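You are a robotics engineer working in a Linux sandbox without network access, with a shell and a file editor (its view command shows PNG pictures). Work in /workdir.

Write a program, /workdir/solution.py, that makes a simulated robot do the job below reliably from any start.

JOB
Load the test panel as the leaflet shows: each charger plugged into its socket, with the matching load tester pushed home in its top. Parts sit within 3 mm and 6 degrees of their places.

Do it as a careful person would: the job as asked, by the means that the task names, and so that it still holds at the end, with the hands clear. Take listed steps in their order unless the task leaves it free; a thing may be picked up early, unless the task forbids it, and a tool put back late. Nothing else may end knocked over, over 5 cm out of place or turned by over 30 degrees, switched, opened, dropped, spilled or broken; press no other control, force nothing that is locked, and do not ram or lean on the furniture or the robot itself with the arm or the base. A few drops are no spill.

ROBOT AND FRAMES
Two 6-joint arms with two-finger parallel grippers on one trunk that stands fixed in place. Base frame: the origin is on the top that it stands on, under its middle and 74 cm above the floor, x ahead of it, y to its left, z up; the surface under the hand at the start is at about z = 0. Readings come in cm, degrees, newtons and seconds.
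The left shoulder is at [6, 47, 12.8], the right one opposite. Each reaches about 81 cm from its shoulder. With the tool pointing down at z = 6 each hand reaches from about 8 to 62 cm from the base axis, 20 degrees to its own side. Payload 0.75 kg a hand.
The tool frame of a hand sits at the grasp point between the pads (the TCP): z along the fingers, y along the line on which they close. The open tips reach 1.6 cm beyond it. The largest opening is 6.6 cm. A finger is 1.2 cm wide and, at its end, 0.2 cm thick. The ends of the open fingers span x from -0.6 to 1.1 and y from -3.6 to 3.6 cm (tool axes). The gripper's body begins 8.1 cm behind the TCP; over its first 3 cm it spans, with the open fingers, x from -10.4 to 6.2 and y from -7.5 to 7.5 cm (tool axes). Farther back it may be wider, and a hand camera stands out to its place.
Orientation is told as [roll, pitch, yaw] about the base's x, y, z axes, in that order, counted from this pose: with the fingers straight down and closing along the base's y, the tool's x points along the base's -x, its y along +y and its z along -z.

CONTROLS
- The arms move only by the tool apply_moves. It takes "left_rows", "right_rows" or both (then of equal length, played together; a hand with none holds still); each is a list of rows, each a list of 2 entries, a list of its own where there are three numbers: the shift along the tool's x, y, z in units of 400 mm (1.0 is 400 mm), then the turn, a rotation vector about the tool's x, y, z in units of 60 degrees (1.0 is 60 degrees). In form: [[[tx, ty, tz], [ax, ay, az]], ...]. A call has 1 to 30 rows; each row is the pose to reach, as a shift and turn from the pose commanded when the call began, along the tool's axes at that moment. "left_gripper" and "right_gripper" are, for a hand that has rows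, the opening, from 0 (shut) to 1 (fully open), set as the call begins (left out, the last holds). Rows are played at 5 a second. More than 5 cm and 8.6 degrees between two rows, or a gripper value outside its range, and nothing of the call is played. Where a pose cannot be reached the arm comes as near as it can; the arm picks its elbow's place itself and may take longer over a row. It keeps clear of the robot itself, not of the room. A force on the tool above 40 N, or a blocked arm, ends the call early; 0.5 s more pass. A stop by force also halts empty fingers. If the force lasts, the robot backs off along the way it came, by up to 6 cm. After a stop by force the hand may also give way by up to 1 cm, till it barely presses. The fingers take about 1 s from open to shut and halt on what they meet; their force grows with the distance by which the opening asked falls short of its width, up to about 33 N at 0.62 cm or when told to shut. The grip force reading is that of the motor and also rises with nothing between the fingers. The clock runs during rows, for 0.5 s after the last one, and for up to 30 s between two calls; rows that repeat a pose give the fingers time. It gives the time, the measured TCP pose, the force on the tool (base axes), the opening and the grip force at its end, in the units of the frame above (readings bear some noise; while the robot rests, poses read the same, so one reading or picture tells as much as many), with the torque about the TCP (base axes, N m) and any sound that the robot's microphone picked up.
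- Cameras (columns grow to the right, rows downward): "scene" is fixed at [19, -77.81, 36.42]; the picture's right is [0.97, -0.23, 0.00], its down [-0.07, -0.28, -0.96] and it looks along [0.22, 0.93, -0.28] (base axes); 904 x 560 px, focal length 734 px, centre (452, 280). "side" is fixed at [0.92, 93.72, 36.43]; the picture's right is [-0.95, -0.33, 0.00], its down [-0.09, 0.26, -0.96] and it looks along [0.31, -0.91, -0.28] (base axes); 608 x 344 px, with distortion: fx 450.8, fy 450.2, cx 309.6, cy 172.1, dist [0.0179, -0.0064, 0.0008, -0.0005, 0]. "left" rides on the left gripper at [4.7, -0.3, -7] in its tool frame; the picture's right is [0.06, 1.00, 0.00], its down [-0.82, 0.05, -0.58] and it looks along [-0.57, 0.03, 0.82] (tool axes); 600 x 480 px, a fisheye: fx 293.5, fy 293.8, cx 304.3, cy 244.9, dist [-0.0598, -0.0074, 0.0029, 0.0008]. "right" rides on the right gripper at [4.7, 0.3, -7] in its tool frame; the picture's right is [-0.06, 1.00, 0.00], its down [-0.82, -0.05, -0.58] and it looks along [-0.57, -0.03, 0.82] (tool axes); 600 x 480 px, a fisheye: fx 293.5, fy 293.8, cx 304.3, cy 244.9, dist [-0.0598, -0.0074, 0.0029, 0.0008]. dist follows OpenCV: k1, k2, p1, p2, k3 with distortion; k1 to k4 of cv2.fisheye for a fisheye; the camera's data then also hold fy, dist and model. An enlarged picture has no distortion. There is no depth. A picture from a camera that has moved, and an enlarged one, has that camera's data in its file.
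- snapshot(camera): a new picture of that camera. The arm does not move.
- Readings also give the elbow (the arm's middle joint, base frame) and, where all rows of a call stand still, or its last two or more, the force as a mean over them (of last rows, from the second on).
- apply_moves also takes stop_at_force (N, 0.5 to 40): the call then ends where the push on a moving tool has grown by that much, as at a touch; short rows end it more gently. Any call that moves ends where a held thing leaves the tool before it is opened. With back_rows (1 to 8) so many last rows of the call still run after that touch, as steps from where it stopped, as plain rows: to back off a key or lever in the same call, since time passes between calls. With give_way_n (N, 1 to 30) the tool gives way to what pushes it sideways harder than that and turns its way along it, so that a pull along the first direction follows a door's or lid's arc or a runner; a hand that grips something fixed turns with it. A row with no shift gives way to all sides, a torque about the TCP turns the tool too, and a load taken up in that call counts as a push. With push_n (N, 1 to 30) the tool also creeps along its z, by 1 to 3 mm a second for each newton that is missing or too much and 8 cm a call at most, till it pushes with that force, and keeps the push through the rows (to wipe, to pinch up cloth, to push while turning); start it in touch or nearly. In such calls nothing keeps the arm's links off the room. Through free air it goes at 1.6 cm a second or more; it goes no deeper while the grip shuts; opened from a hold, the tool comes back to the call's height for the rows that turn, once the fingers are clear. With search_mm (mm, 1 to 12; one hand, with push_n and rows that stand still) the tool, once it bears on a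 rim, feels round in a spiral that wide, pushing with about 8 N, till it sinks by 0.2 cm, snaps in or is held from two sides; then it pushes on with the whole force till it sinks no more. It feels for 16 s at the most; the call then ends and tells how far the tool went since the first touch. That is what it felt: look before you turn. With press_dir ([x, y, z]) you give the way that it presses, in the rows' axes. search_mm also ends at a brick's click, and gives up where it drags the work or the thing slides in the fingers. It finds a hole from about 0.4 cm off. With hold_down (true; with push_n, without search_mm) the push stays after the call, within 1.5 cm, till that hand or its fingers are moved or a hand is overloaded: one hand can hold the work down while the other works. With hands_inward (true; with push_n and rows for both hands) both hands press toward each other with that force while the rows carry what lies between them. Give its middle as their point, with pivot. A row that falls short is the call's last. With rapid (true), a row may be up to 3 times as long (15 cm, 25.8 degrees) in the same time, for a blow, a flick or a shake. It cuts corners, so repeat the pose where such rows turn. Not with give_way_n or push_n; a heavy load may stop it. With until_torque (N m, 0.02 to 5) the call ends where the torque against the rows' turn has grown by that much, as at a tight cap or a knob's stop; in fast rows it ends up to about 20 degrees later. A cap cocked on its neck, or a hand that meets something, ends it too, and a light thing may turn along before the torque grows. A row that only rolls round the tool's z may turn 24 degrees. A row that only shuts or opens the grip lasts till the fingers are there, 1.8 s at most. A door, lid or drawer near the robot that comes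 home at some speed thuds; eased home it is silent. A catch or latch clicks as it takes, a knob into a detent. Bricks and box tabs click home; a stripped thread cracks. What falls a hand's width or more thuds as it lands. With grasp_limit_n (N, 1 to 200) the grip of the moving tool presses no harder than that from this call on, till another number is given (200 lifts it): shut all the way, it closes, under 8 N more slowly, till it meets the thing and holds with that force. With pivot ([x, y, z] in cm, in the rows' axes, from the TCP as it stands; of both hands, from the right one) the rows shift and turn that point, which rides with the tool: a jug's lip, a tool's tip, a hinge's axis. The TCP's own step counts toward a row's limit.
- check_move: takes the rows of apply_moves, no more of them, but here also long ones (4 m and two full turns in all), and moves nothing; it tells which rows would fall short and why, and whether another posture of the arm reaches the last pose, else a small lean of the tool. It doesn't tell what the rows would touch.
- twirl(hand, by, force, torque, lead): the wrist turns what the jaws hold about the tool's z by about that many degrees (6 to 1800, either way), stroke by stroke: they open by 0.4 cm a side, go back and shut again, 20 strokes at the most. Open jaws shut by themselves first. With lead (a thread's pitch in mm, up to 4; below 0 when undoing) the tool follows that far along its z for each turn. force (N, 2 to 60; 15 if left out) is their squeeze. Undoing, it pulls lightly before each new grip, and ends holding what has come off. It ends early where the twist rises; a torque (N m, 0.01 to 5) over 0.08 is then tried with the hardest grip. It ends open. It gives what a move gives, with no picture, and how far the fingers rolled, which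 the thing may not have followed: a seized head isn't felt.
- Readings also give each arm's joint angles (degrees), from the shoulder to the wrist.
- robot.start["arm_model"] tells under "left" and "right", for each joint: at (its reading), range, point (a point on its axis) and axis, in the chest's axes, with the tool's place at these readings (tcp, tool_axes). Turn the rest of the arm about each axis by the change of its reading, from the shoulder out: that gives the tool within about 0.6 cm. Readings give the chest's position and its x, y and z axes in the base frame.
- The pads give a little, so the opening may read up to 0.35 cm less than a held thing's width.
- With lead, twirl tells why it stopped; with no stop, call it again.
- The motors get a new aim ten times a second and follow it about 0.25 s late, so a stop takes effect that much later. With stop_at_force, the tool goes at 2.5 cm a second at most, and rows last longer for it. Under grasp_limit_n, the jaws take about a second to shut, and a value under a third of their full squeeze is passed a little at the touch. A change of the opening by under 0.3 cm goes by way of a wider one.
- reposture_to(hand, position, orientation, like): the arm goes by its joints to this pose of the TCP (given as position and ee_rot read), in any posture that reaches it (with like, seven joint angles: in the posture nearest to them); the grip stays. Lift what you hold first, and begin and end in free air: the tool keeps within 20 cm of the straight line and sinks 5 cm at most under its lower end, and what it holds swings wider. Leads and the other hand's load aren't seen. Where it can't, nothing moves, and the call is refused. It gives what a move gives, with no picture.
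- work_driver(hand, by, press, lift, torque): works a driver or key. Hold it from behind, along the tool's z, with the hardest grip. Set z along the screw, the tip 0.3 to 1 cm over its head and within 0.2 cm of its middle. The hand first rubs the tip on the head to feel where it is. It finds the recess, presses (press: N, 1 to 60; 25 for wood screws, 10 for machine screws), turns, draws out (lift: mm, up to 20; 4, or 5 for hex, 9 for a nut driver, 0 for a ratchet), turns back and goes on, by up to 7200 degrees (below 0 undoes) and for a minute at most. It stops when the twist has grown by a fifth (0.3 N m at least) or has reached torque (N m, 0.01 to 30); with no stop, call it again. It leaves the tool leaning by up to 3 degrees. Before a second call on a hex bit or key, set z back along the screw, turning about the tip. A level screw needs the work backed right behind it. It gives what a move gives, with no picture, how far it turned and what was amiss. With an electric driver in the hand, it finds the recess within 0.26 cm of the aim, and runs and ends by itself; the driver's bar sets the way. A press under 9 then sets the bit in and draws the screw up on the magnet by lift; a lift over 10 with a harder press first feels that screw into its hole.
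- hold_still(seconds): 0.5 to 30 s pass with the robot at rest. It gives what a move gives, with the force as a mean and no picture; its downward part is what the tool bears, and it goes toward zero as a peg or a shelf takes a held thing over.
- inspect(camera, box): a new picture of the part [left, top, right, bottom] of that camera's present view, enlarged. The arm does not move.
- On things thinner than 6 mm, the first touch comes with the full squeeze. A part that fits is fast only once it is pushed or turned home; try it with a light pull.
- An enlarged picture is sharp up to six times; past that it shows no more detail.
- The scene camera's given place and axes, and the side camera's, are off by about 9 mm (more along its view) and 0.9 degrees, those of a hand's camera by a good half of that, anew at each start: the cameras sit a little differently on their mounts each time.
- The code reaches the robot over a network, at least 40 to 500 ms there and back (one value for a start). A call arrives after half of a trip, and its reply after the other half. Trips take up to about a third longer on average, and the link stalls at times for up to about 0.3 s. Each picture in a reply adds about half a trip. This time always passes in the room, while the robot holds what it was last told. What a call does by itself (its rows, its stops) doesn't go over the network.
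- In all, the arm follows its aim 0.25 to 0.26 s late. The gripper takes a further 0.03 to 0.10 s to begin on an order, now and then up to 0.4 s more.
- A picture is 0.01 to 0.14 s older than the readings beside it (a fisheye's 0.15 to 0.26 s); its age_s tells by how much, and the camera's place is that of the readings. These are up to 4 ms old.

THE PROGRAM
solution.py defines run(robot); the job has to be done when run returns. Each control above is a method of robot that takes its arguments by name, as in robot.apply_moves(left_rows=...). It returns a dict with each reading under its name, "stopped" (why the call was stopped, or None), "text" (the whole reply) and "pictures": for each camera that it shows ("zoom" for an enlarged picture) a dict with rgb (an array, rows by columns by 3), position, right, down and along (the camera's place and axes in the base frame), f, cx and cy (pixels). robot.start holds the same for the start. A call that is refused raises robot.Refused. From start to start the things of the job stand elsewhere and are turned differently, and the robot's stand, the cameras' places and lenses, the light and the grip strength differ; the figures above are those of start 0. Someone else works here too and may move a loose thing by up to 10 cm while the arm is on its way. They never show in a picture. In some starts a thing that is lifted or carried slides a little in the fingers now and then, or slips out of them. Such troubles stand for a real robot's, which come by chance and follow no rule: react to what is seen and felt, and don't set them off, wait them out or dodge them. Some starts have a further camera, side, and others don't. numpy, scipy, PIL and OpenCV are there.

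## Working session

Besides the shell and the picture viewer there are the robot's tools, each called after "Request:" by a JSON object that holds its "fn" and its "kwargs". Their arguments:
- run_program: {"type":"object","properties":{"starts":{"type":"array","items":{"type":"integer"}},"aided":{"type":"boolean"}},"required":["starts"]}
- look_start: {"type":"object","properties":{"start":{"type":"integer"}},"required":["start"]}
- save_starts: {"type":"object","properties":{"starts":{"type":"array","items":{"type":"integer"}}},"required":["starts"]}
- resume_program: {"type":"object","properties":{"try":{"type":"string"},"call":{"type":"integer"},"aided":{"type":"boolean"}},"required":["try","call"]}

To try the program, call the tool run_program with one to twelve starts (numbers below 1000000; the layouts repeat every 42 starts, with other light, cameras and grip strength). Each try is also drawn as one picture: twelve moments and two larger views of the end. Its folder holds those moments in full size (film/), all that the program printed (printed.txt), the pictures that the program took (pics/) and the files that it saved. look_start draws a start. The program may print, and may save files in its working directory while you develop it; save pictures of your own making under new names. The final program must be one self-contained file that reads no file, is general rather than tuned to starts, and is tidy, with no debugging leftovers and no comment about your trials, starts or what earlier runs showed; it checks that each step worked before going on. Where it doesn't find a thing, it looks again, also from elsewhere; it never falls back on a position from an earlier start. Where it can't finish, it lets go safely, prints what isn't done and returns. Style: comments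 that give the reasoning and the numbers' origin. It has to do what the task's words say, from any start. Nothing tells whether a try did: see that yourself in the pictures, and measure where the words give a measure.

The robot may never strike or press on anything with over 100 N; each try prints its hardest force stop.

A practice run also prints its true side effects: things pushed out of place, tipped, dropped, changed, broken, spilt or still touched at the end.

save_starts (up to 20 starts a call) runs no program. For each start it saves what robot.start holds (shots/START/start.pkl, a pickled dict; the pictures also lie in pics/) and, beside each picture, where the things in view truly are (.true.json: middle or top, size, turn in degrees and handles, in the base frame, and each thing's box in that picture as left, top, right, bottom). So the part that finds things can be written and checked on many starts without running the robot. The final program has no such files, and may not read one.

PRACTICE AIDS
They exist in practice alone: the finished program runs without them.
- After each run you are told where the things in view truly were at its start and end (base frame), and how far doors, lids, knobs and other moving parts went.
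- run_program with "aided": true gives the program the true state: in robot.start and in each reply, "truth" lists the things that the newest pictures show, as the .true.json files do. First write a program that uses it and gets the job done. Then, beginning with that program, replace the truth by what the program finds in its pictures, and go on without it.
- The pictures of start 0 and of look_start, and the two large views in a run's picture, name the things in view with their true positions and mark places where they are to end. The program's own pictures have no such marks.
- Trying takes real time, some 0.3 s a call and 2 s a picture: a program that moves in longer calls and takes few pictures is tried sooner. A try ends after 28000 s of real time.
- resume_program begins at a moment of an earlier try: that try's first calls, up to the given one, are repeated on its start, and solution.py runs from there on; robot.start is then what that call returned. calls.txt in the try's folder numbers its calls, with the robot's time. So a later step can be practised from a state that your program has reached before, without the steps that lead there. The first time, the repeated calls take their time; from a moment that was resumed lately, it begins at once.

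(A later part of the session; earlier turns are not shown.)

```bash
cd /workdir; cat runs/017_start8/log.txt | cut -c1-220
```

```text
[54 t=130] parts True 29 ['gre[50.7 27.1  1.3]', 'gre[50.7 -1.6  1.4]', 'bla[20.2 20.7  1.4]', 'bla[13.2 31.1  1.4]', 'whi[50.9 11.4  1.5]', 'whi[13.8 15.4  1.4]']
[58 t=165]  close green charger [50.66 -1.6   1.39] z [-0.35 -0.94  0.  ] moved [0.03 4.64] merit 0.68 lead 3.0 from 54
[58 t=165] PLAN green charger right seat [37.2 -7.1  7.5] cost 4.7 w 4.4 tilt 48>42 cam top skew 0
[61 t=174]  glance sup 0.57 n 160 cover [18.46 22.07] [ 0.16  0.27 -0.04] 3.5 
[65 t=181]  picked gap 4.31 off [0.05 0.   0.  ]
[68 t=189]  load sup 0.59/0.60 n 160 [0.45 0.07 0.27] [ 0.6 23.   0.5]
[71 t=193]  load sup 0.60/0.60 n 104 [-0.19 -0.02 -0.33] [  0.9 -17.4   0.2]
[74 t=196]  load sup 0.60/0.60 n 103 [-0.01 -0.01 -0.07] [ 0.6 -1.8  0.3]
[80 t=206]  PUSH 20 4 no from [0.02 0.06 2.2 ] [0.2 0.  0.1] to [0.27 0.11 0.3 ] [ 0.3 -2.7  0.7] went [0.11, -0.06, -1.41] 5s
[82 t=224]  PUSH 27 2 no from [0.27 0.11 0.3 ] [ 0.3 -2.7  0.7] to [0.18 0.08 0.17] [ 1.  -4.2  3.3] went [-0.13, -0.06, -0.13] 18s
[83 t=224]  load sup 0.59/0.59 n 160 [-0.01 -0.02 -0.09] [-1.  -2.2  1. ]
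[85 t=228] Setback: the green charger is not home yet
[89 t=237]  close green charger [37.19 -6.97  7.87] z [0.   0.01 1.  ] moved [0.22 2.81] merit 0.66 lead 1.6 from 85
[89 t=237] PLAN green charger right seat [37.2 -7.1  7.5] cost 0.7 w 2.8 tilt 5>6 cam under skew 0
[92 t=243]  glance sup 0.66 n 160 cover [15.31 19.12] [ 0.05  0.19 -0.24] 2.3 
[96 t=248]  picked gap 2.71 off [-0.09  0.   -0.06]
[98 t=261]  PUSH 20 4 SNAP from [0.   0.   0.13] [0. 0. 0.] to [-0.12 -0.12 -0.29] [ 1.6 -1.1 -0.3] went [-0.12, -0.13, -0.42] 13s
[101 t=265]  glance sup 0.64 n 134 cover [14.22 17.82] [ 0.02  0.3  -0.26] 2.1 
[105 t=272]  close green charger [37.29 -7.11  7.54] z [ 0.01 -0.02  1.  ] moved [0.09 2.27] merit 0.66 lead 1.6 from 101
[110 t=285]  close black charger [13.18 31.06  1.37] z [ 0.9  -0.43 -0.03] moved [0.03 4.1 ] merit 0.71 lead 3.0 from 105
[110 t=285] PLAN black charger left seat [37.2  0.9  7.5] cost 5.6 w 4.4 tilt 38>54 cam under skew 0
[113 t=291]  glance sup 0.69 n 166 cover [21.84 24.25] [-0.09  0.09 -0.39] 3.9 
[117 t=297]  picked gap 4.31 off [-0.04  0.    0.06]
[120 t=305]  load sup 0.68/0.68 n 123 [ 0.11  0.05 -0.51] [ 1.2 -5.7  0.3]
[126 t=315]  PUSH 20 4 no from [0.04 0.07 2.04] [-0.3 -0.   0.1] to [0.11 0.03 0.32] [ 0.3 -0.8 -0.2] went [0.09, -0.05, -0.87] 5s
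[128 t=334]  PUSH 27 2 no from [0.11 0.03 0.32] [ 0.3 -0.8 -0.2] to [0.15 0.06 0.18] [ 0.  -1.5 -0.7] went [0.01, 0.02, -0.14] 18s
[129 t=334]  load sup 0.59/0.58 n 149 [-0.06 -0.02 -0.07] [-0.  -0.9 -0.1]
[131 t=338] Setback: the black charger is not home yet
[135 t=346]  close black charger [37.25  0.86  7.62] z [0.01 0.   1.  ] moved [0.16 2.71] merit 0.69 lead 1.0 from 131
[135 t=346] PLAN black charger left seat [37.2  0.8  7.5] cost 0.9 w 2.8 tilt 12>12 cam under skew 0
[138 t=352]  glance sup 0.75 n 130 cover [18.25 19.47] [-0.08 -0.13 -0.12] 1.2 
[142 t=359]  picked gap 2.73 off [ 0.01  0.   -0.08]
[144 t=367]  PUSH 20 4 SNAP from [0. 0. 0.] [0. 0. 0.] to [ 0.04 -0.03 -0.28] [-0.   0.8 -0.4] went [0.07, -0.04, -0.27] 8s
[147 t=370]  glance sup 0.78 n 117 cover [18.3  19.54] [-0.02 -0.18 -0.24] 0.3 
[151 t=378]  close black charger [37.22  0.8   7.38] z [ 0. -0.  1.] moved [0.13 1.51] merit 0.68 lead 1.0 from 147
[155 t=387]  close white charger [13.72 15.35  1.31] z [0.37 0.93 0.  ] moved [0.09 1.15] merit 0.78 lead 3.0 from 151
[155 t=387] PLAN white charger left seat [37.2  8.8  7.5] cost 5.7 w 4.4 tilt 48>42 cam top skew 0
[158 t=392]  glance sup 0.70 n 160 cover [12.43 24.64] [-0.07 -0.11 -0.04] 0.8 
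[162 t=398]  picked gap 4.3 off [0.01 0.   0.06]
[165 t=406]  load sup 0.66/0.66 n 159 [-0.24  0.02 -0.15] [-0.5 -0.3  0.1]
[171 t=417]  PUSH 20 4 no from [0.06 0.06 2.09] [ 0.  -0.1 -0.1] to [ 0.1  -0.04  0.22] [-0.4 -2.  -0.1] went [0.02, -0.02, -1.42] 6s
[173 t=432]  PUSH 27 2 SNAP from [ 0.1  -0.04  0.22] [-0.4 -2.  -0.1] to [ 0.1  -0.04 -0.23] [-0.2 -3.4 -0.5] went [-0.04, -0.02, -0.46] 15s
[176 t=435]  glance sup 0.49 n 141 cover [6.89 8.71] [ 0.5   0.2  -0.16] 10.5 
[180 t=445]  close black charger [20.15 20.66  1.23] z [-0.78  0.63 -0.02] moved [0.15 3.84] merit 0.66 lead 3.1 from 176
[180 t=445] PLAN black charger left seat [28.2 -7.2  7.5] cost 5.6 w 4.4 tilt 49>42 cam top skew 0
[183 t=453]  glance sup 0.71 n 130 cover [22.39 23.97] [ 0.15 -0.08  0.04] 2.1 
[187 t=460]  picked gap 4.3 off [-0.06  0.   -0.01]
[190 t=469]  load sup 0.71/0.71 n 130 [ 0.14  0.02 -0.22] [-0.2  0.1  0.3]
[196 t=479]  PUSH 20 4 no from [0.09 0.07 2.16] [-0.2 -0.2  0.1] to [-0.03 -0.04  0.2 ] [ 0.3 -1.   0.3] went [-0.01, -0.05, -1.29] 5s
[198 t=494]  PUSH 27 2 SNAP from [-0.03 -0.04  0.2 ] [ 0.3 -1.   0.3] to [-0.02 -0.05 -0.24] [ 0.5 -3.   0.2] went [-0.02, 0.0, -0.47] 15s
[201 t=498]  glance sup 0.74 n 106 cover [19.49 21.83] [ 0.02  0.   -0.28] 0.2 
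[205 t=508]  close white charger [50.91 11.43  1.38] z [ 0.88 -0.48 -0.  ] moved [0.08 3.33] merit 0.76 lead 2.7 from 201
[205 t=508] PLAN white charger left rest [28.1  8.8  6.4] cost 2.0 w 4.4 tilt 6>6 cam under skew 0
[208 t=515]  glance sup 0.80 n 174 cover [23.19 26.09] [ 0.04  0.02 -0.1 ] 1.7 
[212 t=522]  picked gap 4.31 off [0.05 0.   0.08]
[215 t=530]  load sup 0.61/0.61 n 160 [ 0.    0.03 -0.09] [-0.2 -1.9 -0.8]
[225 t=547]  close white charger [28.15  8.78  6.3 ] z [-1.    0.01  0.01] moved [0.15 0.89] merit 0.69 lead 3.3 from 221
[225 t=547] PLAN white charger left seat [28.2  0.8  7.5] cost 1.9 w 4.4 tilt 77>12 cam top skew 0
[229 t=557]  glance sup 0.61 n 136 cover [2.8  3.14] [0.09 0.04 0.05] 1.2 
[233 t=564]  picked gap 4.32 off [-0.14  0.    0.01]
[237 t=574]  load sup 0.63/0.63 n 160 [ 0.02  0.04 -0.06] [ 0.2  0.8 -0.2]
[243 t=585]  PUSH 20 4 SNAP from [0.07 0.03 2.04] [-0.2  0.1  0.1] to [-0.04 -0.05 -0.13] [ 0.5 -0.2  0.3] went [0.02, -0.03, -1.21] 6s
[246 t=588]  glance sup 0.58 n 160 cover [0.73 4.39] [-0.03  0.06 -0.13] 2.6 NONE
[250 t=597]  close white charger [28.17  0.78  7.49] z [ 0.   -0.01  1.  ] moved [0.07 1.1 ] merit 0.63 lead 2.5 from 246
[254 t=606]  close green charger [50.68 26.96  1.43] z [ 0.97 -0.23 -0.01] moved [0.17 1.54] merit 0.73 lead 2.7 from 250
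[254 t=606] PLAN green charger left rest [28.1  8.8  6.4] cost 1.6 w 4.4 tilt 2>0 cam top skew 0
[257 t=613]  glance sup 0.75 n 174 cover [22.57 25.53] [ 0.04  0.08 -0.18] 0.6 
[261 t=620]  picked gap 4.34 off [-0.01  0.    0.07]
[263 t=624]   stop: stopped in row 9 (left hand): the held thing left the tool; the commanded pose is now the measured one
[263 t=624] Setback: stopped in row 9 (left hand): the held thing left the tool; the commanded pose is now the measured one
[288 t=673] parts True 38 ['gre[48.5 25.1  1.4]']
[293 t=696]  close green charger [48.52 25.13  1.41] z [ 0.92 -0.4  -0.02] moved [0.09 4.68] merit 0.73 lead 3.3 from 288
[293 t=696] PLAN green charger left rest [28.2  8.8  6.4] cost 1.6 w 4.4 tilt 1>0 cam top skew 0
[296 t=702]  glance sup 0.78 n 174 cover [22.93 25.64] [ 0.04 -0.   -0.13] 1.9 
[300 t=708]  picked gap 4.32 off [-0.1   0.   -0.15]
[303 t=717]  load sup 0.65/0.65 n 159 [-0.01  0.06 -0.18] [ 1.4 -1.6 -0.4]
[313 t=734]  close green charger [28.19  8.77  6.27] z [-1.    0.01 -0.  ] moved [0.12 0.71] merit 0.78 lead 3.9 from 309
[313 t=734] PLAN green charger left seat [28.2  8.8  7.5] cost 2.1 w 4.4 tilt 78>12 cam top skew 0
[317 t=744]  glance sup 0.67 n 136 cover [10.41 12.34] [0.16 0.08 0.08] 0.8 
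[321 t=751]  picked gap 4.3 off [-0.06  0.   -0.14]
[325 t=761]  load sup 0.60/0.60 n 160 [-0.24  0.04  0.14] [-0.1 -0.  -0.1]
[331 t=771]  PUSH 20 4 SNAP from [ 0.14 -0.02  2.09] [0.2 0.  0.1] to [-0.01 -0.09 -0.15] [0.2 0.7 0.2] went [0.05, -0.01, -1.58] 5s
[334 t=774]  glance sup 0.71 n 136 cover [14.84 17.66] [-0.06 -0.06 -0.22] 2.1 
[339 t=788]  close yellow tester [ 33.33 -30.91   4.25] z [-0.03  0.01  1.  ] moved [0.08 2.19] merit 0.77 lead 3.5 from 334
[339 t=788] PLAN yellow tester right seat [37.2  8.9 12.6] cost 2.3 w 1.3 tilt 29>30 cam top skew 0
[342 t=795]  glance sup 0.86 n 36 cover [3.86 4.19] [-0.03 -0.06  0.04] 1.4 
[346 t=801]  picked gap 1.2 off [-0.02  0.   -0.04]
[349 t=808]  load sup 0.80/0.80 n 34 [-0.04  0.02  0.16] [0.3 0.6 0.1]
[355 t=820]  PUSH 15 4 SNAP from [0.01 0.   0.52] [-0.2  0.4  0. ] to [-0.04 -0.09  0.01] [ 1.1 -0.8 -0.5] went [-0.02, -0.06, -0.53] 7s
[358 t=825]  glance sup 0.43 n 97 cover [3.72 4.01] [-0.26 -0.2  -0.08] 3.7 
[362 t=834]  close red tester [ 40.45 -20.33   4.21] z [-0.01  0.    1.  ] moved [0.1  2.59] merit 0.74 lead 3.3 from 358
[362 t=834] PLAN red tester right seat [37.2  0.9 12.6] cost 1.2 w 1.3 tilt 18>18 cam top skew 0
[365 t=841]  glance sup 0.85 n 82 cover [3.94 4.31] [-0.08 -0.02  0.1 ] 0.4 
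[369 t=847]  picked gap 1.2 off [ 0.08  0.   -0.17]
[372 t=853]  load sup 0.75/0.75 n 100 [-0.09  0.02  0.  ] [-1.3  0.   0.4]
[378 t=862]  PUSH 15 4 SNAP from [0.1  0.05 1.09] [-0.1  0.2 -0. ] to [0.18 0.07 0.04] [ 0.7  0.1 -0.2] went [0.03, 0.02, -0.5] 4s
[381 t=866]  glance sup 0.81 n 100 cover [4.27 4.6 ] [ 0.21 -0.11  0.02] 4.1 
[385 t=876]  close blue tester [ 40.52 -25.6    4.26] z [-0.03  0.01  1.  ] moved [0.14 2.82] merit 0.70 lead 1.9 from 381
[385 t=876] PLAN blue tester right seat [37.2 -7.1 12.6] cost 0.8 w 1.3 tilt 6>6 cam under skew 0
[388 t=883]  glance sup 0.77 n 82 cover [5.22 5.69] [-0.08  0.09 -0.08] 1.1 
[392 t=889]  picked gap 1.16 off [-0.04  0.   -0.03]
[395 t=895]  load sup 0.77/0.77 n 89 [ 0.03  0.04 -0.08] [ 0.6 -1.5  0. ]
[401 t=904]  PUSH 15 4 SNAP from [-0.01  0.1   1.18] [-0. -0. -0.] to [ 0.04  0.11 -0.01] [ 0.5 -0.5  0. ] went [-0.02, -0.01, -0.51] 4s
[404 t=908]  glance sup 0.82 n 100 cover [5.66 6.34] [-0.01  0.18 -0.  ] 0.9 
[408 t=917]  close blue tester [ 33.26 -25.61   4.25] z [-0.01  0.    1.  ] moved [0.01 2.8 ] merit 0.71 lead 2.6 from 404
[408 t=917] PLAN blue tester right seat [28.2  8.8 12.6] cost 1.5 w 1.3 tilt 18>18 cam top skew 0
[411 t=923]  glance sup 0.83 n 80 cover [4.19 4.46] [-0.07  0.06 -0.03] 0.9 
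[415 t=929]  picked gap 1.2 off [-0.05  0.   -0.02]
[419 t=940]  load sup 0.79/0.79 n 84 [-0.09  0.04 -0.02] [0.1 0.  0.2]
[425 t=948]  PUSH 15 4 SNAP from [-0.    0.06  1.19] [ 0.1 -0.1 -0.1] to [0.1  0.13 0.08] [ 0.3  0.2 -0. ] went [0.02, -0.08, -0.78] 4s
[428 t=952]  glance sup 0.78 n 100 cover [4.18 4.64] [ 0.02  0.05 -0.01] 0.4 
[432 t=963]  close yellow tester [ 40.56 -30.89   4.2 ] z [-0.04  0.01  1.  ] moved [0.15 3.84] merit 0.75 lead 3.1 from 428
[432 t=963] PLAN yellow tester right seat [28.2  0.8 12.6] cost 0.9 w 1.3 tilt 7>6 cam under skew 0
[435 t=969]  glance sup 0.83 n 82 cover [5.36 5.88] [-0.12 -0.03  0.09] 3.3 
[439 t=975]  picked gap 1.2 off [-0.05  0.   -0.06]
[443 t=985]  load sup 0.77/0.77 n 93 [0.08 0.03 0.05] [-0.5  0.8  0.3]
[449 t=994]  PUSH 15 4 SNAP from [-0.15  0.09  1.14] [-0.   0.2  0.2] to [0.05 0.12 0.05] [ 0.7 -0.2 -0.1] went [0.03, 0.0, -0.54] 4s
[452 t=998]  glance sup 0.78 n 100 cover [5.72 6.48] [0.01 0.25 0.08] 0.8 
[456 t=1007]  close red tester [ 33.19 -20.34   4.26] z [0.01 0.   1.  ] moved [0.02 3.71] merit 0.74 lead 3.2 from 452
[456 t=1007] PLAN red tester right seat [28.2 -7.2 12.6] cost 0.7 w 2.2 tilt 1>0 cam top skew 0
[459 t=1012]  glance sup 0.81 n 110 cover [4.97 6.96] [0.04 0.03 0.01] 2.3 
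[463 t=1018]  picked gap 2.09 off [-0.03  0.   -0.01]
[467 t=1028]  load sup 0.79/0.79 n 113 [-0.13  0.03  0.05] [-0.   0.4  0.2]
[470 t=1035]  load sup 0.74/0.74 n 115 [-0.    0.    0.02] [ 0.1  0.6 -0. ]
[476 t=1044]  PUSH 15 4 SNAP from [ 0.07 -0.09  0.96] [-0.1 -0.2 -0.1] to [ 0.09 -0.   -0.08] [ 0.8 -0.7  0. ] went [-0.02, 0.01, -0.49] 5s
[479 t=1048]  glance sup 0.82 n 124 cover [5.53 8.16] [ 0.07  0.02 -0.04] 0.3 
[480 t=1052] The panel is loaded.
[480 t=1052] cpu 101 panel [32.68  0.85  0.21]
```

```bash
cd /workdir; cat runs/017_start0/log.txt | cut -c1-200 | head -120
```

```text
[63 t=172]  close black charger [43.63 16.19  4.05] z [-0.01 -0.26  0.97] moved [  0.17 178.05] merit 0.53 lead 1.3 from 54
[63 t=172] parts True 28 ['gre[40.8 48.2  1.3]', 'gre[50.2 31.7  1.4]', 'bla[51.5 13.1  1.4]', 'whi[21.4 39.8  1.4]', 'whi[21.6 27.8  1.5]', 'bla[43.6 16.2  4.1]']
[67 t=183]  close green charger [50.31 31.72  1.34] z [-0.33 -0.94 -0.03] moved [0.11 3.46] merit 0.71 lead 3.2 from 63
[67 t=183] PLAN green charger left seat [37.6 -6.5  7.5] cost 6.0 w 4.4 tilt 44>48 cam top skew 0
[70 t=190]  glance sup 0.67 n 160 cover [20.23 24.04] [-0.05  0.23 -0.13] 2.1 
[74 t=196]  picked gap 4.29 off [ 0.05  0.   -0.05]
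[78 t=206]  load sup 0.58/0.58 n 160 [-0.11  0.04 -0.18] [ 0.  -0.  -0.5]
[84 t=217]  PUSH 20 4 no from [-0.14 -0.02  1.91] [ 0.4  0.3 -0.2] to [-0.09 -0.1   0.11] [ 0.8 -2.1  0.5] went [-0.05, 0.05, -1.41] 6s
[86 t=236]  PUSH 27 2 no from [-0.09 -0.1   0.11] [ 0.8 -2.1  0.5] to [-0.01  0.06 -0.06] [-1.3 -3.2  2.6] went [0.04, 0.17, -0.19] 18s
[87 t=236]  load sup 0.52/0.52 n 160 [ 0.04 -0.01 -0.04] [-0.6 -4.4  1.2]
[89 t=239] Setback: the green charger is not home yet
[95 t=254]  close green charger [37.69 -6.31  7.78] z [-0.01  0.06  1.  ] moved [0.34 3.48] merit 0.77 lead 1.9 from 89
[95 t=254] PLAN green charger right seat [37.6 -6.5  7.5] cost 0.7 w 2.8 tilt 3>6 cam under skew 0
[98 t=260]  glance sup 0.66 n 160 cover [14.9  18.38] [-0.04  0.07 -0.31] 1.6 
[102 t=266]  picked gap 2.7 off [-0.03  0.    0.08]
[104 t=281]  PUSH 20 4 no from [ 0.    0.   -0.03] [0. 0. 0.] to [-0.02 -0.05 -0.27] [-0.6 -0.1 -0.1] went [-0.03, -0.03, -0.21] 15s
[106 t=288]  PUSH 27 2 SNAP from [-0.02 -0.05 -0.27] [-0.6 -0.1 -0.1] to [-0.01 -0.11 -0.37] [ 0.5 -0.7 -0.2] went [-0.02, -0.08, -0.11] 7s
[109 t=291]  glance sup 0.68 n 160 cover [15.26 19.01] [-0.03  0.05 -0.12] 2.4 
[118 t=314]  close black charger [43.62 16.22  4.09] z [-0.   -0.27  0.96] moved [0.05 1.05] merit 0.55 lead 1.2 from 109
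[118 t=314] PLAN black charger left seat [37.6  1.5  7.5] cost 0.9 w 4.4 tilt 4>12 cam top skew 0
[121 t=319]  glance sup 0.55 n 113 cover [11.01 12.04] [-0.18  0.28 -0.12] 7.2 
[124 t=323] Setback: the fingers met something on their way to the black charger
[132 t=342]  close black charger [43.62 16.2   4.08] z [-0.01 -0.26  0.97] moved [0.37 7.98] merit 0.52 lead 1.1 from 124
[132 t=342] PLAN black charger left seat [37.6  1.5  7.5] cost 0.9 w 4.4 tilt 3>12 cam top skew 0
[136 t=355]  glance sup 0.59 n 104 cover [11.22 12.29] [-0.1   0.28 -0.19] 5.2 
[139 t=359] Setback: the fingers met something on their way to the black charger
[143 t=367]  close black charger [51.56 13.07  1.28] z [ 1.    0.08 -0.02] moved [0.16 4.76] merit 0.66 lead 2.9 from 139
[143 t=367] PLAN black charger left rest [28.5  9.4  6.4] cost 2.1 w 4.4 tilt 5>6 cam top skew 0
[146 t=375]  glance sup 0.63 n 158 cover [22.29 25.5 ] [-0.13 -0.04 -0.26] 3.5 
[149 t=380] Setback: the fingers met something on their way to the black charger
[153 t=388]  close black charger [51.58 13.06  1.31] z [ 1.    0.08 -0.02] moved [0.33 3.05] merit 0.66 lead 2.7 from 149
[153 t=388] PLAN black charger left rest [28.5  9.4  6.4] cost 2.0 w 4.4 tilt 5>6 cam top skew 0
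[156 t=395]  glance sup 0.64 n 162 cover [21.06 25.15] [-0.13 -0.   -0.31] 3.1 
[160 t=401]  picked gap 4.31 off [0.09 0.   0.02]
[164 t=411]  load sup 0.68/0.68 n 141 [ 0.06  0.02 -0.62] [-0.8 -0.5  0. ]
[174 t=426]  close black charger [28.44  9.44  6.27] z [-1.   -0.   -0.03] moved [0.12 2.57] merit 0.70 lead 2.2 from 170
[174 t=426] PLAN black charger left seat [37.6  1.5  7.5] cost 2.5 w 4.4 tilt 74>18 cam top skew 0
[177 t=434]  glance sup 0.57 n 106 cover [11.09 11.18] [ 0.22  0.1  -0.16] 6.4 
[181 t=440]  picked gap 4.29 off [-0.17  0.   -0.02]
[184 t=448]  load sup 0.69/0.69 n 130 [-0.14  0.03 -0.27] [-0.4 -4.6 -0.3]
[190 t=460]  PUSH 20 4 SNAP from [-0.1  -0.08  2.22] [-0.1 -0.1 -0.1] to [-0.13 -0.09 -0.3 ] [ 1.7 -2.9 -0.2] went [-0.04, 0.03, -1.79] 7s
[193 t=462]  glance sup 0.61 n 74 cover [18.4  19.25] [-0.01 -0.11 -0.14] 1.6 
[197 t=473]  close white charger [21.39 39.8   1.49] z [-0.5  -0.87 -0.02] moved [0.11 3.1 ] merit 0.73 lead 2.9 from 193
[197 t=473] PLAN white charger left seat [37.5  9.5  7.5] cost 4.5 w 4.4 tilt 49>42 cam top skew 0
[200 t=482]  glance sup 0.73 n 160 cover [19.   23.03] [ 0.01  0.19 -0.15] 1.6 
[203 t=486] Setback: the fingers met something on their way to the white charger
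[207 t=494]  close white charger [21.42 39.79  1.47] z [-0.5  -0.87 -0.01] moved [0.24 1.32] merit 0.75 lead 3.1 from 203
[207 t=494] PLAN white charger left seat [37.5  9.5  7.5] cost 4.4 w 4.4 tilt 49>42 cam top skew 0
[210 t=502]  glance sup 0.70 n 160 cover [18.57 22.48] [-0.01  0.18 -0.13] 1.4 
[213 t=506] Setback: the fingers met something on their way to the white charger
[217 t=514]  close white charger [21.72 27.94  1.45] z [-0.42  0.91 -0.01] moved [0.14 3.15] merit 0.77 lead 3.1 from 213
[217 t=514] PLAN white charger left seat [37.5  9.5  7.5] cost 6.7 w 4.4 tilt 37>54 cam top skew 0
[220 t=518]  glance sup 0.73 n 160 cover [19.85 24.65] [ 0.06 -0.15 -0.15] 3.3 
[224 t=524]  picked gap 4.32 off [-0.06  0.   -0.02]
[227 t=532]  load sup 0.67/0.67 n 160 [ 0.01  0.03 -0.18] [ 0.  -1.  -0.1]
[233 t=541]  PUSH 20 4 no from [-0.02 -0.08  2.18] [0.3 0.  0. ] to [-0.04 -0.02  0.18] [-0.4 -1.9 -0.1] went [-0.03, 0.11, -1.42] 6s
[235 t=559]  PUSH 27 2 SNAP from [-0.04 -0.02  0.18] [-0.4 -1.9 -0.1] to [-0.1   0.05 -0.39] [-2.5 -3.4 -2.3] went [-0.04, 0.08, -0.62] 18s
[238 t=562]  glance sup 0.59 n 160 cover [7.66 9.62] [-0.03  0.07 -0.1 ] 1.0 
[242 t=571]  close green charger [40.82 48.18  1.41] z [ 0.93 -0.38  0.  ] moved [0.14 4.96] merit 0.72 lead 3.1 from 238
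[242 t=571] PLAN green charger left seat [28.5  9.4  7.5] cost 5.2 w 4.4 tilt 42>48 cam under skew 0
[245 t=576]  glance sup 0.66 n 162 cover [22.02 25.52] [-0.04 -0.   -0.21] 3.8 
[249 t=582]  picked gap 4.28 off [0.12 0.   0.07]
[252 t=590]  load sup 0.72/0.72 n 127 [ 0.    0.02 -0.17] [-0.6  0.6  0.6]
[258 t=598]  PUSH 20 4 no from [ 0.08 -0.1   2.06] [ 0.4  0.1 -0.3] to [0.2  0.05 0.51] [ 0.4 -1.2 -0. ] went [0.05, 0.08, -1.23] 5s
[260 t=616]  PUSH 27 2 no from [0.2  0.05 0.51] [ 0.4 -1.2 -0. ] to [0.28 0.09 0.39] [-0.3 -0.4 -0.3] went [0.07, 0.05, -0.1] 18s
[261 t=616]  load sup 0.59/0.60 n 132 [-0.03 -0.01 -0.08] [-0.1  1.2 -0.2]
[263 t=620] Setback: the green charger is not home yet
[267 t=629]  close green charger [28.54  9.63  8.  ] z [-0.01  0.07  1.  ] moved [0.23 4.42] merit 0.69 lead 1.7 from 263
[267 t=629] PLAN green charger left seat [28.5  9.4  7.5] cost 0.5 w 4.4 tilt 4>0 cam top skew 0
[270 t=636]  glance sup 0.66 n 160 cover [16.51 20.96] [ 0.04 -0.   -0.27] 1.9 
[274 t=641]  picked gap 4.33 off [0.03 0.   0.05]
[276 t=659]  PUSH 20 4 no from [0.   0.   0.23] [0. 0. 0.] to [-0.09 -0.07  0.15] [ 0.4 -1.3 -0.2] went [-0.05, -0.06, -0.09] 18s
[278 t=668]  PUSH 27 2 SNAP from [-0.09 -0.07  0.15] [ 0.4 -1.3 -0.2] to [-0.01 -0.13 -0.28] [ 1.2 -1.  -0.2] went [0.09, -0.09, -0.44] 9s
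[281 t=671]  glance sup 0.68 n 149 cover [18.78 23.2 ] [ 0.08  0.1  -0.13] 1.4 
[287 t=685]  close black charger [43.63 16.17  4.15] z [-0.01 -0.25  0.97] moved [0.41 5.93] merit 0.57 lead 1.1 from 281
[287 t=685] PLAN black charger left seat [28.6 -6.6  7.5] cost 1.6 w 4.4 tilt 4>18 cam top skew 0
[291 t=697]  glance sup 0.63 n 126 cover [12.15 13.4 ] [-0.09  0.13 -0.21] 2.7 
[295 t=703] Setback: the fingers met something on their way to the black charger
[303 t=721]  close black charger [43.61 16.19  4.13] z [-0.01 -0.26  0.97] moved [0.23 2.2 ] merit 0.55 lead 1.4 from 295
[303 t=721] PLAN black charger left seat [28.6 -6.6  7.5] cost 1.6 w 4.4 tilt 3>18 cam top skew 0
[307 t=734]  glance sup 0.70 n 74 cover [12.77 13.91] [-0.01  0.06 -0.18] 1.3 
[311 t=740]  picked gap 4.3 off [-0.04  0.    0.09]
[315 t=752]  load sup 0.65/0.65 n 130 [-0.1   0.03 -0.23] [-0.1 -1.6  0.1]
[321 t=761]  PUSH 20 4 no from [-0.03  0.    2.22] [-0.  0.  0.] to [-0.21 -0.    0.21] [-0.2 -0.4 -0.3] went [0.0, 0.01, -0.64] 4s
[323 t=771]  PUSH 27 2 SNAP from [-0.21 -0.    0.21] [-0.2 -0.4 -0.3] to [-0.21 -0.   -0.29] [-1.2 -1.6 -0.3] went [0.0, 0.05, -0.5] 10s
[326 t=774]  glance sup 0.69 n 130 cover [17.57 17.99] [-0.11 -0.04 -0.1 ] 0.3 
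[330 t=784]  close white charger [21.41 39.79  1.51] z [-0.5  -0.86 -0.01] moved [0.25 1.56] merit 0.75 lead 3.3 from 326
[330 t=784] PLAN white charger left seat [28.6  1.4  7.5] cost 4.6 w 4.4 tilt 49>42 cam top skew 0
[333 t=792]  glance sup 0.72 n 160 cover [19.11 23.01] [ 0.04  0.17 -0.14] 1.4 
[336 t=796] Setback: the fingers met something on their way to the white charger
[340 t=804]  close white charger [21.42 39.79  1.49] z [-0.5  -0.87 -0.02] moved [0.21 1.51] merit 0.76 lead 3.2 from 336
[340 t=804] PLAN white charger left seat [28.6  1.4  7.5] cost 4.6 w 4.4 tilt 49>42 cam top skew 0
[343 t=812]  glance sup 0.69 n 160 cover [18.67 22.7 ] [ 0.01  0.15 -0.11] 1.6 
[346 t=816] Setback: the fingers met something on their way to the white charger
[350 t=825]  close white charger [21.4  39.78  1.51] z [-0.5  -0.86 -0.02] moved [0.2  1.92] merit 0.75 lead 3.4 from 346
[350 t=825] PLAN white charger left seat [28.6  1.4  7.5] cost 4.7 w 4.4 tilt 49>42 cam top skew 0
[353 t=832]  glance sup 0.75 n 168 cover [23.41 25.64] [ 0.09  0.12 -0.27] 1.4 
[356 t=836] Setback: the fingers met something on their way to the white charger
[360 t=844]  close white charger [21.38 39.78  1.52] z [-0.5  -0.87 -0.02] moved [0.32 1.04] merit 0.75 lead 3.7 from 356
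[360 t=844] PLAN white charger left seat [28.6  1.4  7.5] cost 4.6 w 4.4 tilt 49>42 cam top skew 0
[363 t=851]  glance sup 0.73 n 160 cover [18.63 23.12] [ 0.07  0.2  -0.29] 1.6 
[366 t=855] Setback: the fingers met something on their way to the white charger
[370 t=863]  close white charger [21.41 39.79  1.47] z [-0.5  -0.87 -0.02] moved [0.31 1.64] merit 0.76 lead 3.9 from 366
[370 t=863] PLAN white charger left seat [28.6  1.4  7.5] cost 4.7 w 4.4 tilt 49>42 cam top skew 0
[373 t=870]  glance sup 0.75 n 168 cover [23.72 25.83] [ 0.07  0.09 -0.25] 1.6 
[376 t=874] Setback: the fingers met something on their way to the white charger
[380 t=883]  close white charger [21.41 39.79  1.47] z [-0.5  -0.87 -0.02] moved [0.27 1.68] merit 0.76 lead 3.5 from 376
[380 t=883] PLAN white charger left seat [28.6  1.4  7.5] cost 4.7 w 4.4 tilt 49>42 cam top skew 0
[383 t=890]  glance sup 0.75 n 168 cover [23.39 25.72] [ 0.06  0.15 -0.23] 1.1 
[386 t=894] Setback: the fingers met something on their way to the white charger
[390 t=902]  close white charger [21.37 39.79  1.51] z [-0.5  -0.87 -0.02] moved [0.33 1.42] merit 0.75 lead 3.3 from 386
[390 t=902] PLAN white charger left seat [28.6  1.4  7.5] cost 4.7 w 4.4 tilt 49>42 cam top skew 0
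[393 t=910]  glance sup 0.74 n 160 cover [19.19 23.14] [ 0.06  0.21 -0.16] 1.6 
[396 t=914] Setback: the fingers met something on their way to the white charger
[400 t=923]  close white charger [21.38 39.78  1.48] z [-0.51 -0.86  0.  ] moved [0.26 0.  ] merit 0.76 lead 3.0 from 396
[400 t=923] PLAN white charger left seat [28.6  1.4  7.5] cost 4.4 w 4.4 tilt 54>36 cam top skew 0
[403 t=930]  glance sup 0.75 n 160 cover [21.12 24.31] [ 0.08  0.2  -0.15] 0.0 
[406 t=934] Setback: the fingers met something on their way to the white charger
[410 t=942]  close white charger [21.41 39.77  1.45] z [-0.5  -0.87 -0.01] moved [0.24 0.  ] merit 0.75 lead 3.8 from 406
[410 t=942] PLAN white charger left seat [28.6  1.4  7.5] cost 4.7 w 4.4 tilt 49>42 cam top skew 0
```

```bash
cd /workdir; ls; ls src dev runs bak; wc -l src/*
```

```text
bak
dev
pics
runs
shots
solution.py
src
start0
survey.py
survey2.py
tmp
bak:
01
02
03

dev:
__pycache__
base.py
build.py
cache.py
cam.py
exp.py
harness.py
kin.py
load.py
mkcache.py
mont.py
t1.py
t10.py
t11.py
t12.py
t13.py
t14.py
t15.py
t16.py
t17.py
t18.py
t19.py
t2.py
t20.py
t21.py
t22.py
t23.py
t24.py
t25.py
t26.py
t27.py
t28.py
t29.py
t3.py
t30.py
t31.py
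t32.py
t33.py
t34.py
t35.py
t36.py
t37.py
t38.py
t39.py
t4.py
t40.py
t41.py
t42.py
t5.py
t6.py
t7.py
t8.py
t9.py
trace.py
z.sh

runs:
002_start1
005_start1
006_start0
007_start0
008_start0
008_start14
008_start8
009_start7
010_start7
010_start8
011_start49
012_start49
013_start49
014_start49
015_start6
015_start9
016_start0
016_start1
016_start11
016_start18
016_start2
016_start21
016_start30
016_start35
016_start38
016_start40
016_start41
016_start9
017_start0
017_start8

src:
00_head.py
10_geometry.py
20_pictures.py
30_models.py
40_arms.py
50_motion.py
60_finding.py
70_looking.py
80_planning.py
85_handling.py
90_job.py
     8 src/00_head.py
   159 src/10_geometry.py
   235 src/20_pictures.py
   218 src/30_models.py
   137 src/40_arms.py
   340 src/50_motion.py
   260 src/60_finding.py
   183 src/70_looking.py
   234 src/80_planning.py
   134 src/85_handling.py
   148 src/90_job.py
  2056 total
```

```bash
cd /workdir; cat src/00_head.py src/10_geometry.py src/40_arms.py
```

```text
"""Load the test panel as its leaflet shows: six chargers into their sockets, then six load testers into them.

1. Both hand cameras look at the panel from several postures, which calibrates the soft arms to about 1 mm.
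2. Wide views give the furniture and the parts; an enlarged view of the leaflet gives the layout.
3. Each part is looked at closely, picked and pushed home till it snaps. Chargers mostly lie flat and have
   to stand, so the hand takes them at a slant; where that is awkward, it first lays them on the panel.
4. After any setback the hands are emptied and the robot looks again before it goes on.
"""
import copy
import itertools

import cv2
import numpy as np
from scipy import ndimage
from scipy.sparse.csgraph import dijkstra
from scipy.spatial import ConvexHull
from scipy.spatial.transform import Rotation

# ---------------------------------------------------------------- geometry
# Lengths are in cm and angles in degrees. A pose is a 4 x 4 matrix; most helpers also take stacks.

X, Y, Z = np.eye(3)
HANDS = ("left", "right")


def pose(rotation=np.eye(3), place=(0, 0, 0)):
    result = np.zeros(np.broadcast_shapes(np.shape(rotation)[:-2], np.shape(place)[:-1]) + (4, 4))
    result[..., :3, :3], result[..., :3, 3], result[..., 3, 3] = rotation, place, 1
    return result


def shift(x, y, z):
    return pose(place=(x, y, z))


def turn(vector):
    """Rotation matrix of a rotation vector."""
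    vector = np.asarray(vector, float)
    return Rotation.from_rotvec(vector.reshape(-1, 3), degrees=True).as_matrix().reshape(vector.shape + (3,))


def spin(axis, angle):
    return pose(turn(np.multiply.outer(angle, axis)))


def inverse(frame):
    back = np.swapaxes(frame[..., :3, :3], -1, -2)
    return pose(back, -(back @ frame[..., :3, 3:])[..., 0])


def apply(frame, points):
    """Points of a frame in the outer axes; a stack of frames gives a stack of point sets."""
    place = frame[:3, 3] if frame.ndim == 2 else frame[..., None, :3, 3]
    return np.asarray(points, float) @ np.swapaxes(frame[..., :3, :3], -1, -2) + place


def moved(frame, by):
    """The pose shifted along the outer axes."""
    return pose(place=by) @ frame


def from_twist(twist):
    return pose(turn(twist[..., 3:]), twist[..., :3])


def to_twist(frame):
    return np.concatenate([frame[..., :3, 3], Rotation.from_matrix(frame[..., :3, :3]).as_rotvec(degrees=True)], -1)


def apart(a, b):
    """Distance and angle between two poses."""
    cosine = (np.sum(a[..., :3, :3] * b[..., :3, :3], (-1, -2)) - 1) / 2
    return norm(a[..., :3, 3] - b[..., :3, 3]), np.degrees(np.arccos(np.clip(cosine, -1, 1)))


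def between(a, b, share):
    return a @ from_twist(np.multiply.outer(share, to_twist(inverse(a) @ b)))


def dot(a, b):
    return np.einsum("...i,...i", a, b)


def norm(vectors):
    return np.sqrt(dot(vectors, vectors))


def unit(vectors):
    return vectors / (norm(vectors)[..., None] + 1e-12)


def angle_between(a, b):
    return np.degrees(np.arccos(np.clip(dot(unit(a), unit(b)), -1, 1)))


def heading(vector):
    return np.degrees(np.arctan2(vector[1], vector[0]))


def axes_from(z, y):
    """Rotation whose z is given and whose y lies as near to the given one as it can."""
    z = unit(np.asarray(z, float))
    x = unit(np.cross(y, z))
    return np.stack([x, np.cross(z, x), z], -1)


def corners(low, high):
    return np.array(list(itertools.product(*zip(low, high))), float)


class Solid:
    """A convex body, kept as its corners and the planes of its faces."""

    def __init__(self, points, planes=None):
        self.points = np.asarray(points, float)
        if planes is None:
            planes = np.unique(ConvexHull(self.points).equations.round(5), axis=0)
        self.planes = planes
        self.low, self.high = self.points.min(0), self.points.max(0)

    def at(self, frame):
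        return Solid(apply(frame, self.points), self.planes @ inverse(frame))

    def clearance(self, points):
        """How far each point lies outside; it errs on the low side near edges."""
        faces = (self.planes[:, :3] @ points.reshape(-1, 3).T + self.planes[:, 3:]).max(0).reshape(points.shape[:-1])
        return np.maximum(faces, norm(np.maximum(np.maximum(self.low - points, points - self.high), 0)) - 1e-9,
                          where=faces > 0, out=faces)

    def entry(self, eye, points, margin=0.0):
        """The share of the way from the eye to each point at which it meets the body, grown by the margin."""
        start = self.planes[:, :3] @ eye + self.planes[:, 3] - margin
        slope = self.planes[:, :3] @ (points - eye).reshape(-1, 3).T + 1e-12
        crossing = -start[:, None] / slope
        enter = np.where(slope < 0, crossing, 0).max(0, initial=0)
        return np.where(enter < np.where(slope > 0, crossing, np.inf).min(0), enter, np.inf).reshape(points.shape[:-1])

    def hides(self, eye, points, margin=0.0):
        return self.entry(eye, points, margin) < 1


def box(low, high):
    return Solid(corners(low, high))


def column(middle, radius, height):
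    """An upright eight-sided prism round a cylinder that stands on the bench."""
    ring = spin(Z, np.arange(0, 360, 45))[:, :3, 0] * radius * 1.08 + np.r_[middle, 0]
    return Solid(np.concatenate([ring, ring + height * Z]))


def bar(a, b, radius):
    frame = pose(axes_from(b - a, (0.3, 0.9, 0.1)), a)
    return box((-radius, -radius, -radius), (radius, radius, norm(b - a) + radius)).at(frame)


def least_clearance(points, solids, limit):
    """For each of a stack of point sets, its distance from the nearest solid, up to the limit."""
    least = np.full(len(points), float(limit))
    low, high = points.min(1) - limit, points.max(1) + limit
    for solid in solids:
        sets = np.flatnonzero(np.all((low < solid.high) & (high > solid.low), -1))
        if len(sets):
            some = points[sets]
            rows, columns = np.nonzero(np.all((some > solid.low - limit) & (some < solid.high + limit), -1))
            np.minimum.at(least, sets[rows], solid.clearance(some[rows, columns]))
    return least

# ---------------------------------------------------------------- the arms

# Link lengths as robot.start["arm_model"] gives them: the elbow lies 30 cm up and 6 cm forward of
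# the shoulder, the forearm is 30 cm long, and the three wrist axes meet 20 cm behind the TCP.
UPPER_ARM, FOREARM, WRIST = np.array([6.0, 0, 30.0]), 30.0, 20.0
HAND_DOWN = np.diag([-1.0, 1.0, -1.0])
FLANGE = turn(-90 * Y) @ HAND_DOWN
# The joints' ranges less a reserve for sag. The elbow stays bent and the wrist bent one way, which
# keeps the arm off its singular postures and gives each pose exactly one set of joint angles.
JOINT_LOW = np.array([-150, -95, 24, -165, 14, -168])
JOINT_HIGH = np.array([150, 66, 168, 165, 121, 168])
OPEN = 6.6

# The gripper behind the fingers, measured in side views: rail, hand camera, the unused camera
# housing on the other side, motor and wrist.
HAND_SOLIDS = [box((-2.7, -7.5, -10.8), (2.7, 7.5, -8.1)),
               box((2.7, -1.3, -9.9), (6.3, 1.3, -6.9)),
               Solid([(x, y, z) for y in (-2.6, 2.6) for x, z in
                      ((-10.5, -10.4), (-11.9, -12.9), (-7.6, -14.8), (-3.5, -14.0), (-3.5, -12.0))]),
               box((-4.0, -2.6, -14.5), (2.4, 2.6, -9.3)),
               box((-3.3, -3.3, -22.5), (3.3, 3.3, -14.5))]


def surface_points(solid, spacing):
    """Points spread over a solid's surface."""
    points = []
    for a, b, c in solid.points[ConvexHull(solid.points).simplices]:
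        count = int(max(norm(a - b), norm(b - c), norm(c - a)) / spacing * 2) + 1
        points += [a + (b - a) * i / count + (c - a) * j / count
                   for i in range(count + 1) for j in range(count + 1 - i)]
    points = np.array(points)
    _, first = np.unique(np.floor(points / spacing), axis=0, return_index=True)
    return np.unique(np.concatenate([solid.points, points[first]]), axis=0)


HAND_POINTS = np.concatenate([surface_points(solid, size) for solid, size in zip(HAND_SOLIDS, (1.5, 1.3, 1.5, 2.5, 2.5))])
FINGER_POINTS = np.concatenate([surface_points(solid, size) for solid, size in zip(FINGER_SOLIDS[1], (0.8, 1.4))])


def finger_points(gap):
    points = FINGER_POINTS + gap / 2 * Y
    return np.concatenate([points, points * (1, -1, 1)])


def gripper_solids(tool, gap):
    return finger_solids(tool, gap) + [solid.at(tool) for solid in HAND_SOLIDS]


class Chain:
    """Closed-form kinematics of one arm: as its readings have it, or on its calibrated foot."""

    def __init__(self, start, hand, calibration=None):
        model = start["arm_model"][hand]
        self.hand, self.calibration = hand, calibration
        self.shoulder = np.add(model["point"][1], start["chest position"])
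        self.sense = np.sign(model["axis"][0][2])  # the arms' turning joints are mirrored

    def base(self):
        return moved(self.calibration.foot(self.hand) if self.calibration else pose(), self.shoulder)

    def links(self, joints):
        """The elbow's place, the wrist's place and the tool's pose."""
        q = np.moveaxis(joints, -1, 0)[..., None]
        base = self.base()
        axes = base[..., :3, :3] @ turn(self.sense * q[0] * Z) @ turn(q[1] * Y)
        elbow = base[..., :3, 3] + axes @ UPPER_ARM
        axes = axes @ turn((q[2] - 90) * Y)
        wrist = elbow + FOREARM * axes[..., 0]
        axes = axes @ turn(self.sense * q[3] * X) @ turn(q[4] * Y) @ turn(self.sense * q[5] * X) @ FLANGE
        return elbow, wrist, pose(axes, wrist + WRIST * axes[..., 2])

    def forward(self, joints):
        return self.links(joints)[2]

    def solve(self, tools):
        """Joint angles for a pose or a stack of poses; beyond its reach the arm is taken as straight."""
        tools = inverse(self.base()) @ tools
        wrist = tools[..., :3, 3] - WRIST * tools[..., :3, 2]
        upper, crook, span = norm(UPPER_ARM), np.arctan2(UPPER_ARM[0], UPPER_ARM[2]), norm(wrist)
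        swing = np.arctan2(wrist[..., 1], wrist[..., 0])
        at_shoulder = np.arccos(np.clip((upper ** 2 + span ** 2 - FOREARM ** 2) / (2 * upper * span), -1, 1))
        at_elbow = np.arccos(np.clip((upper ** 2 + FOREARM ** 2 - span ** 2) / (2 * upper * FOREARM), -1, 1))
        lean = np.arctan2(norm(wrist[..., :2]), wrist[..., 2]) - at_shoulder - crook
        bend = np.pi - at_elbow + crook
        dip = lean + bend - np.pi / 2
        ahead = np.stack([np.cos(swing) * np.cos(dip), np.sin(swing) * np.cos(dip), -np.sin(dip)], -1)
        side = np.stack([-np.sin(swing), np.cos(swing), 0 * swing], -1)
        m = np.stack([ahead, side, np.cross(ahead, side)], -2) @ tools[..., :3, :3] @ FLANGE.T
        return np.degrees(np.stack([self.sense * swing, lean, bend,
                                    self.sense * np.arctan2(m[..., 1, 0], -m[..., 2, 0]),
                                    np.arccos(np.clip(m[..., 0, 0], -1, 1)),
                                    self.sense * np.arctan2(m[..., 0, 1], m[..., 0, 2])], -1))


class Calibration:
    """A least-squares estimate of what is off at this start.

    The arms' true poses differ from their readings by a steady offset in each joint and in each arm's
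    foot, and each hand camera sits a little off its mount. Every picture of the panel tells about all
    this and about the panel's place; a handful from different postures bring the model to about 1 mm.
    """

    # For each arm six joint offsets, its camera's twist and its foot's twist, then the panel's x, y and yaw.
    SPREAD = np.array(2 * ([1.2, 0.6, 0.6, 3.0, 2.0, 2.5] + [0.5] * 6 + [0.35, 0.35, 0.15, 0.3, 0.3, 0.01])
                      + [100, 100, 30])

    def __init__(self):
        self.values, self.knows_panel = np.zeros(len(self.SPREAD)), False
        self.sightings, self.misfit = [], 0.0

    def offsets(self, hand):
        return self.values[..., 18 * HANDS.index(hand):][..., :6]

    def mount(self, hand):
        return from_twist(self.values[..., 18 * HANDS.index(hand):][..., 6:12])

    def foot(self, hand):
        return from_twist(self.values[..., 18 * HANDS.index(hand):][..., 12:18])

    def panel(self):
        return pose(turn(self.values[..., -1:] * Z), self.values[..., -3:] * (1, 1, 0) + PANEL_HEIGHT * Z)

    def add(self, miss, noise):
        """Take in a sighting, unless it is at odds with the rest; miss() is its disagreement with the values."""
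        sightings = self.sightings + [(miss, np.linalg.inv(np.linalg.cholesky(noise)))]
        before = values = self.values
        for _ in range(3):
            self.values = values + 0.01 * np.eye(len(values) + 1, len(values), -1)  # as they are, and each one nudged
            errors = np.hstack([self.values / self.SPREAD] + [miss() @ scale.T for miss, scale in sightings])
            values = values - np.linalg.lstsq((errors[1:] - errors[0]).T / 0.01, errors[0], rcond=None)[0]
        misfit = errors[0] @ errors[0]
        if misfit > self.misfit + 60:  # ten times what six good numbers add
            self.values = before
            return False
        self.values, self.sightings, self.misfit = values, sightings, misfit
        return True
```

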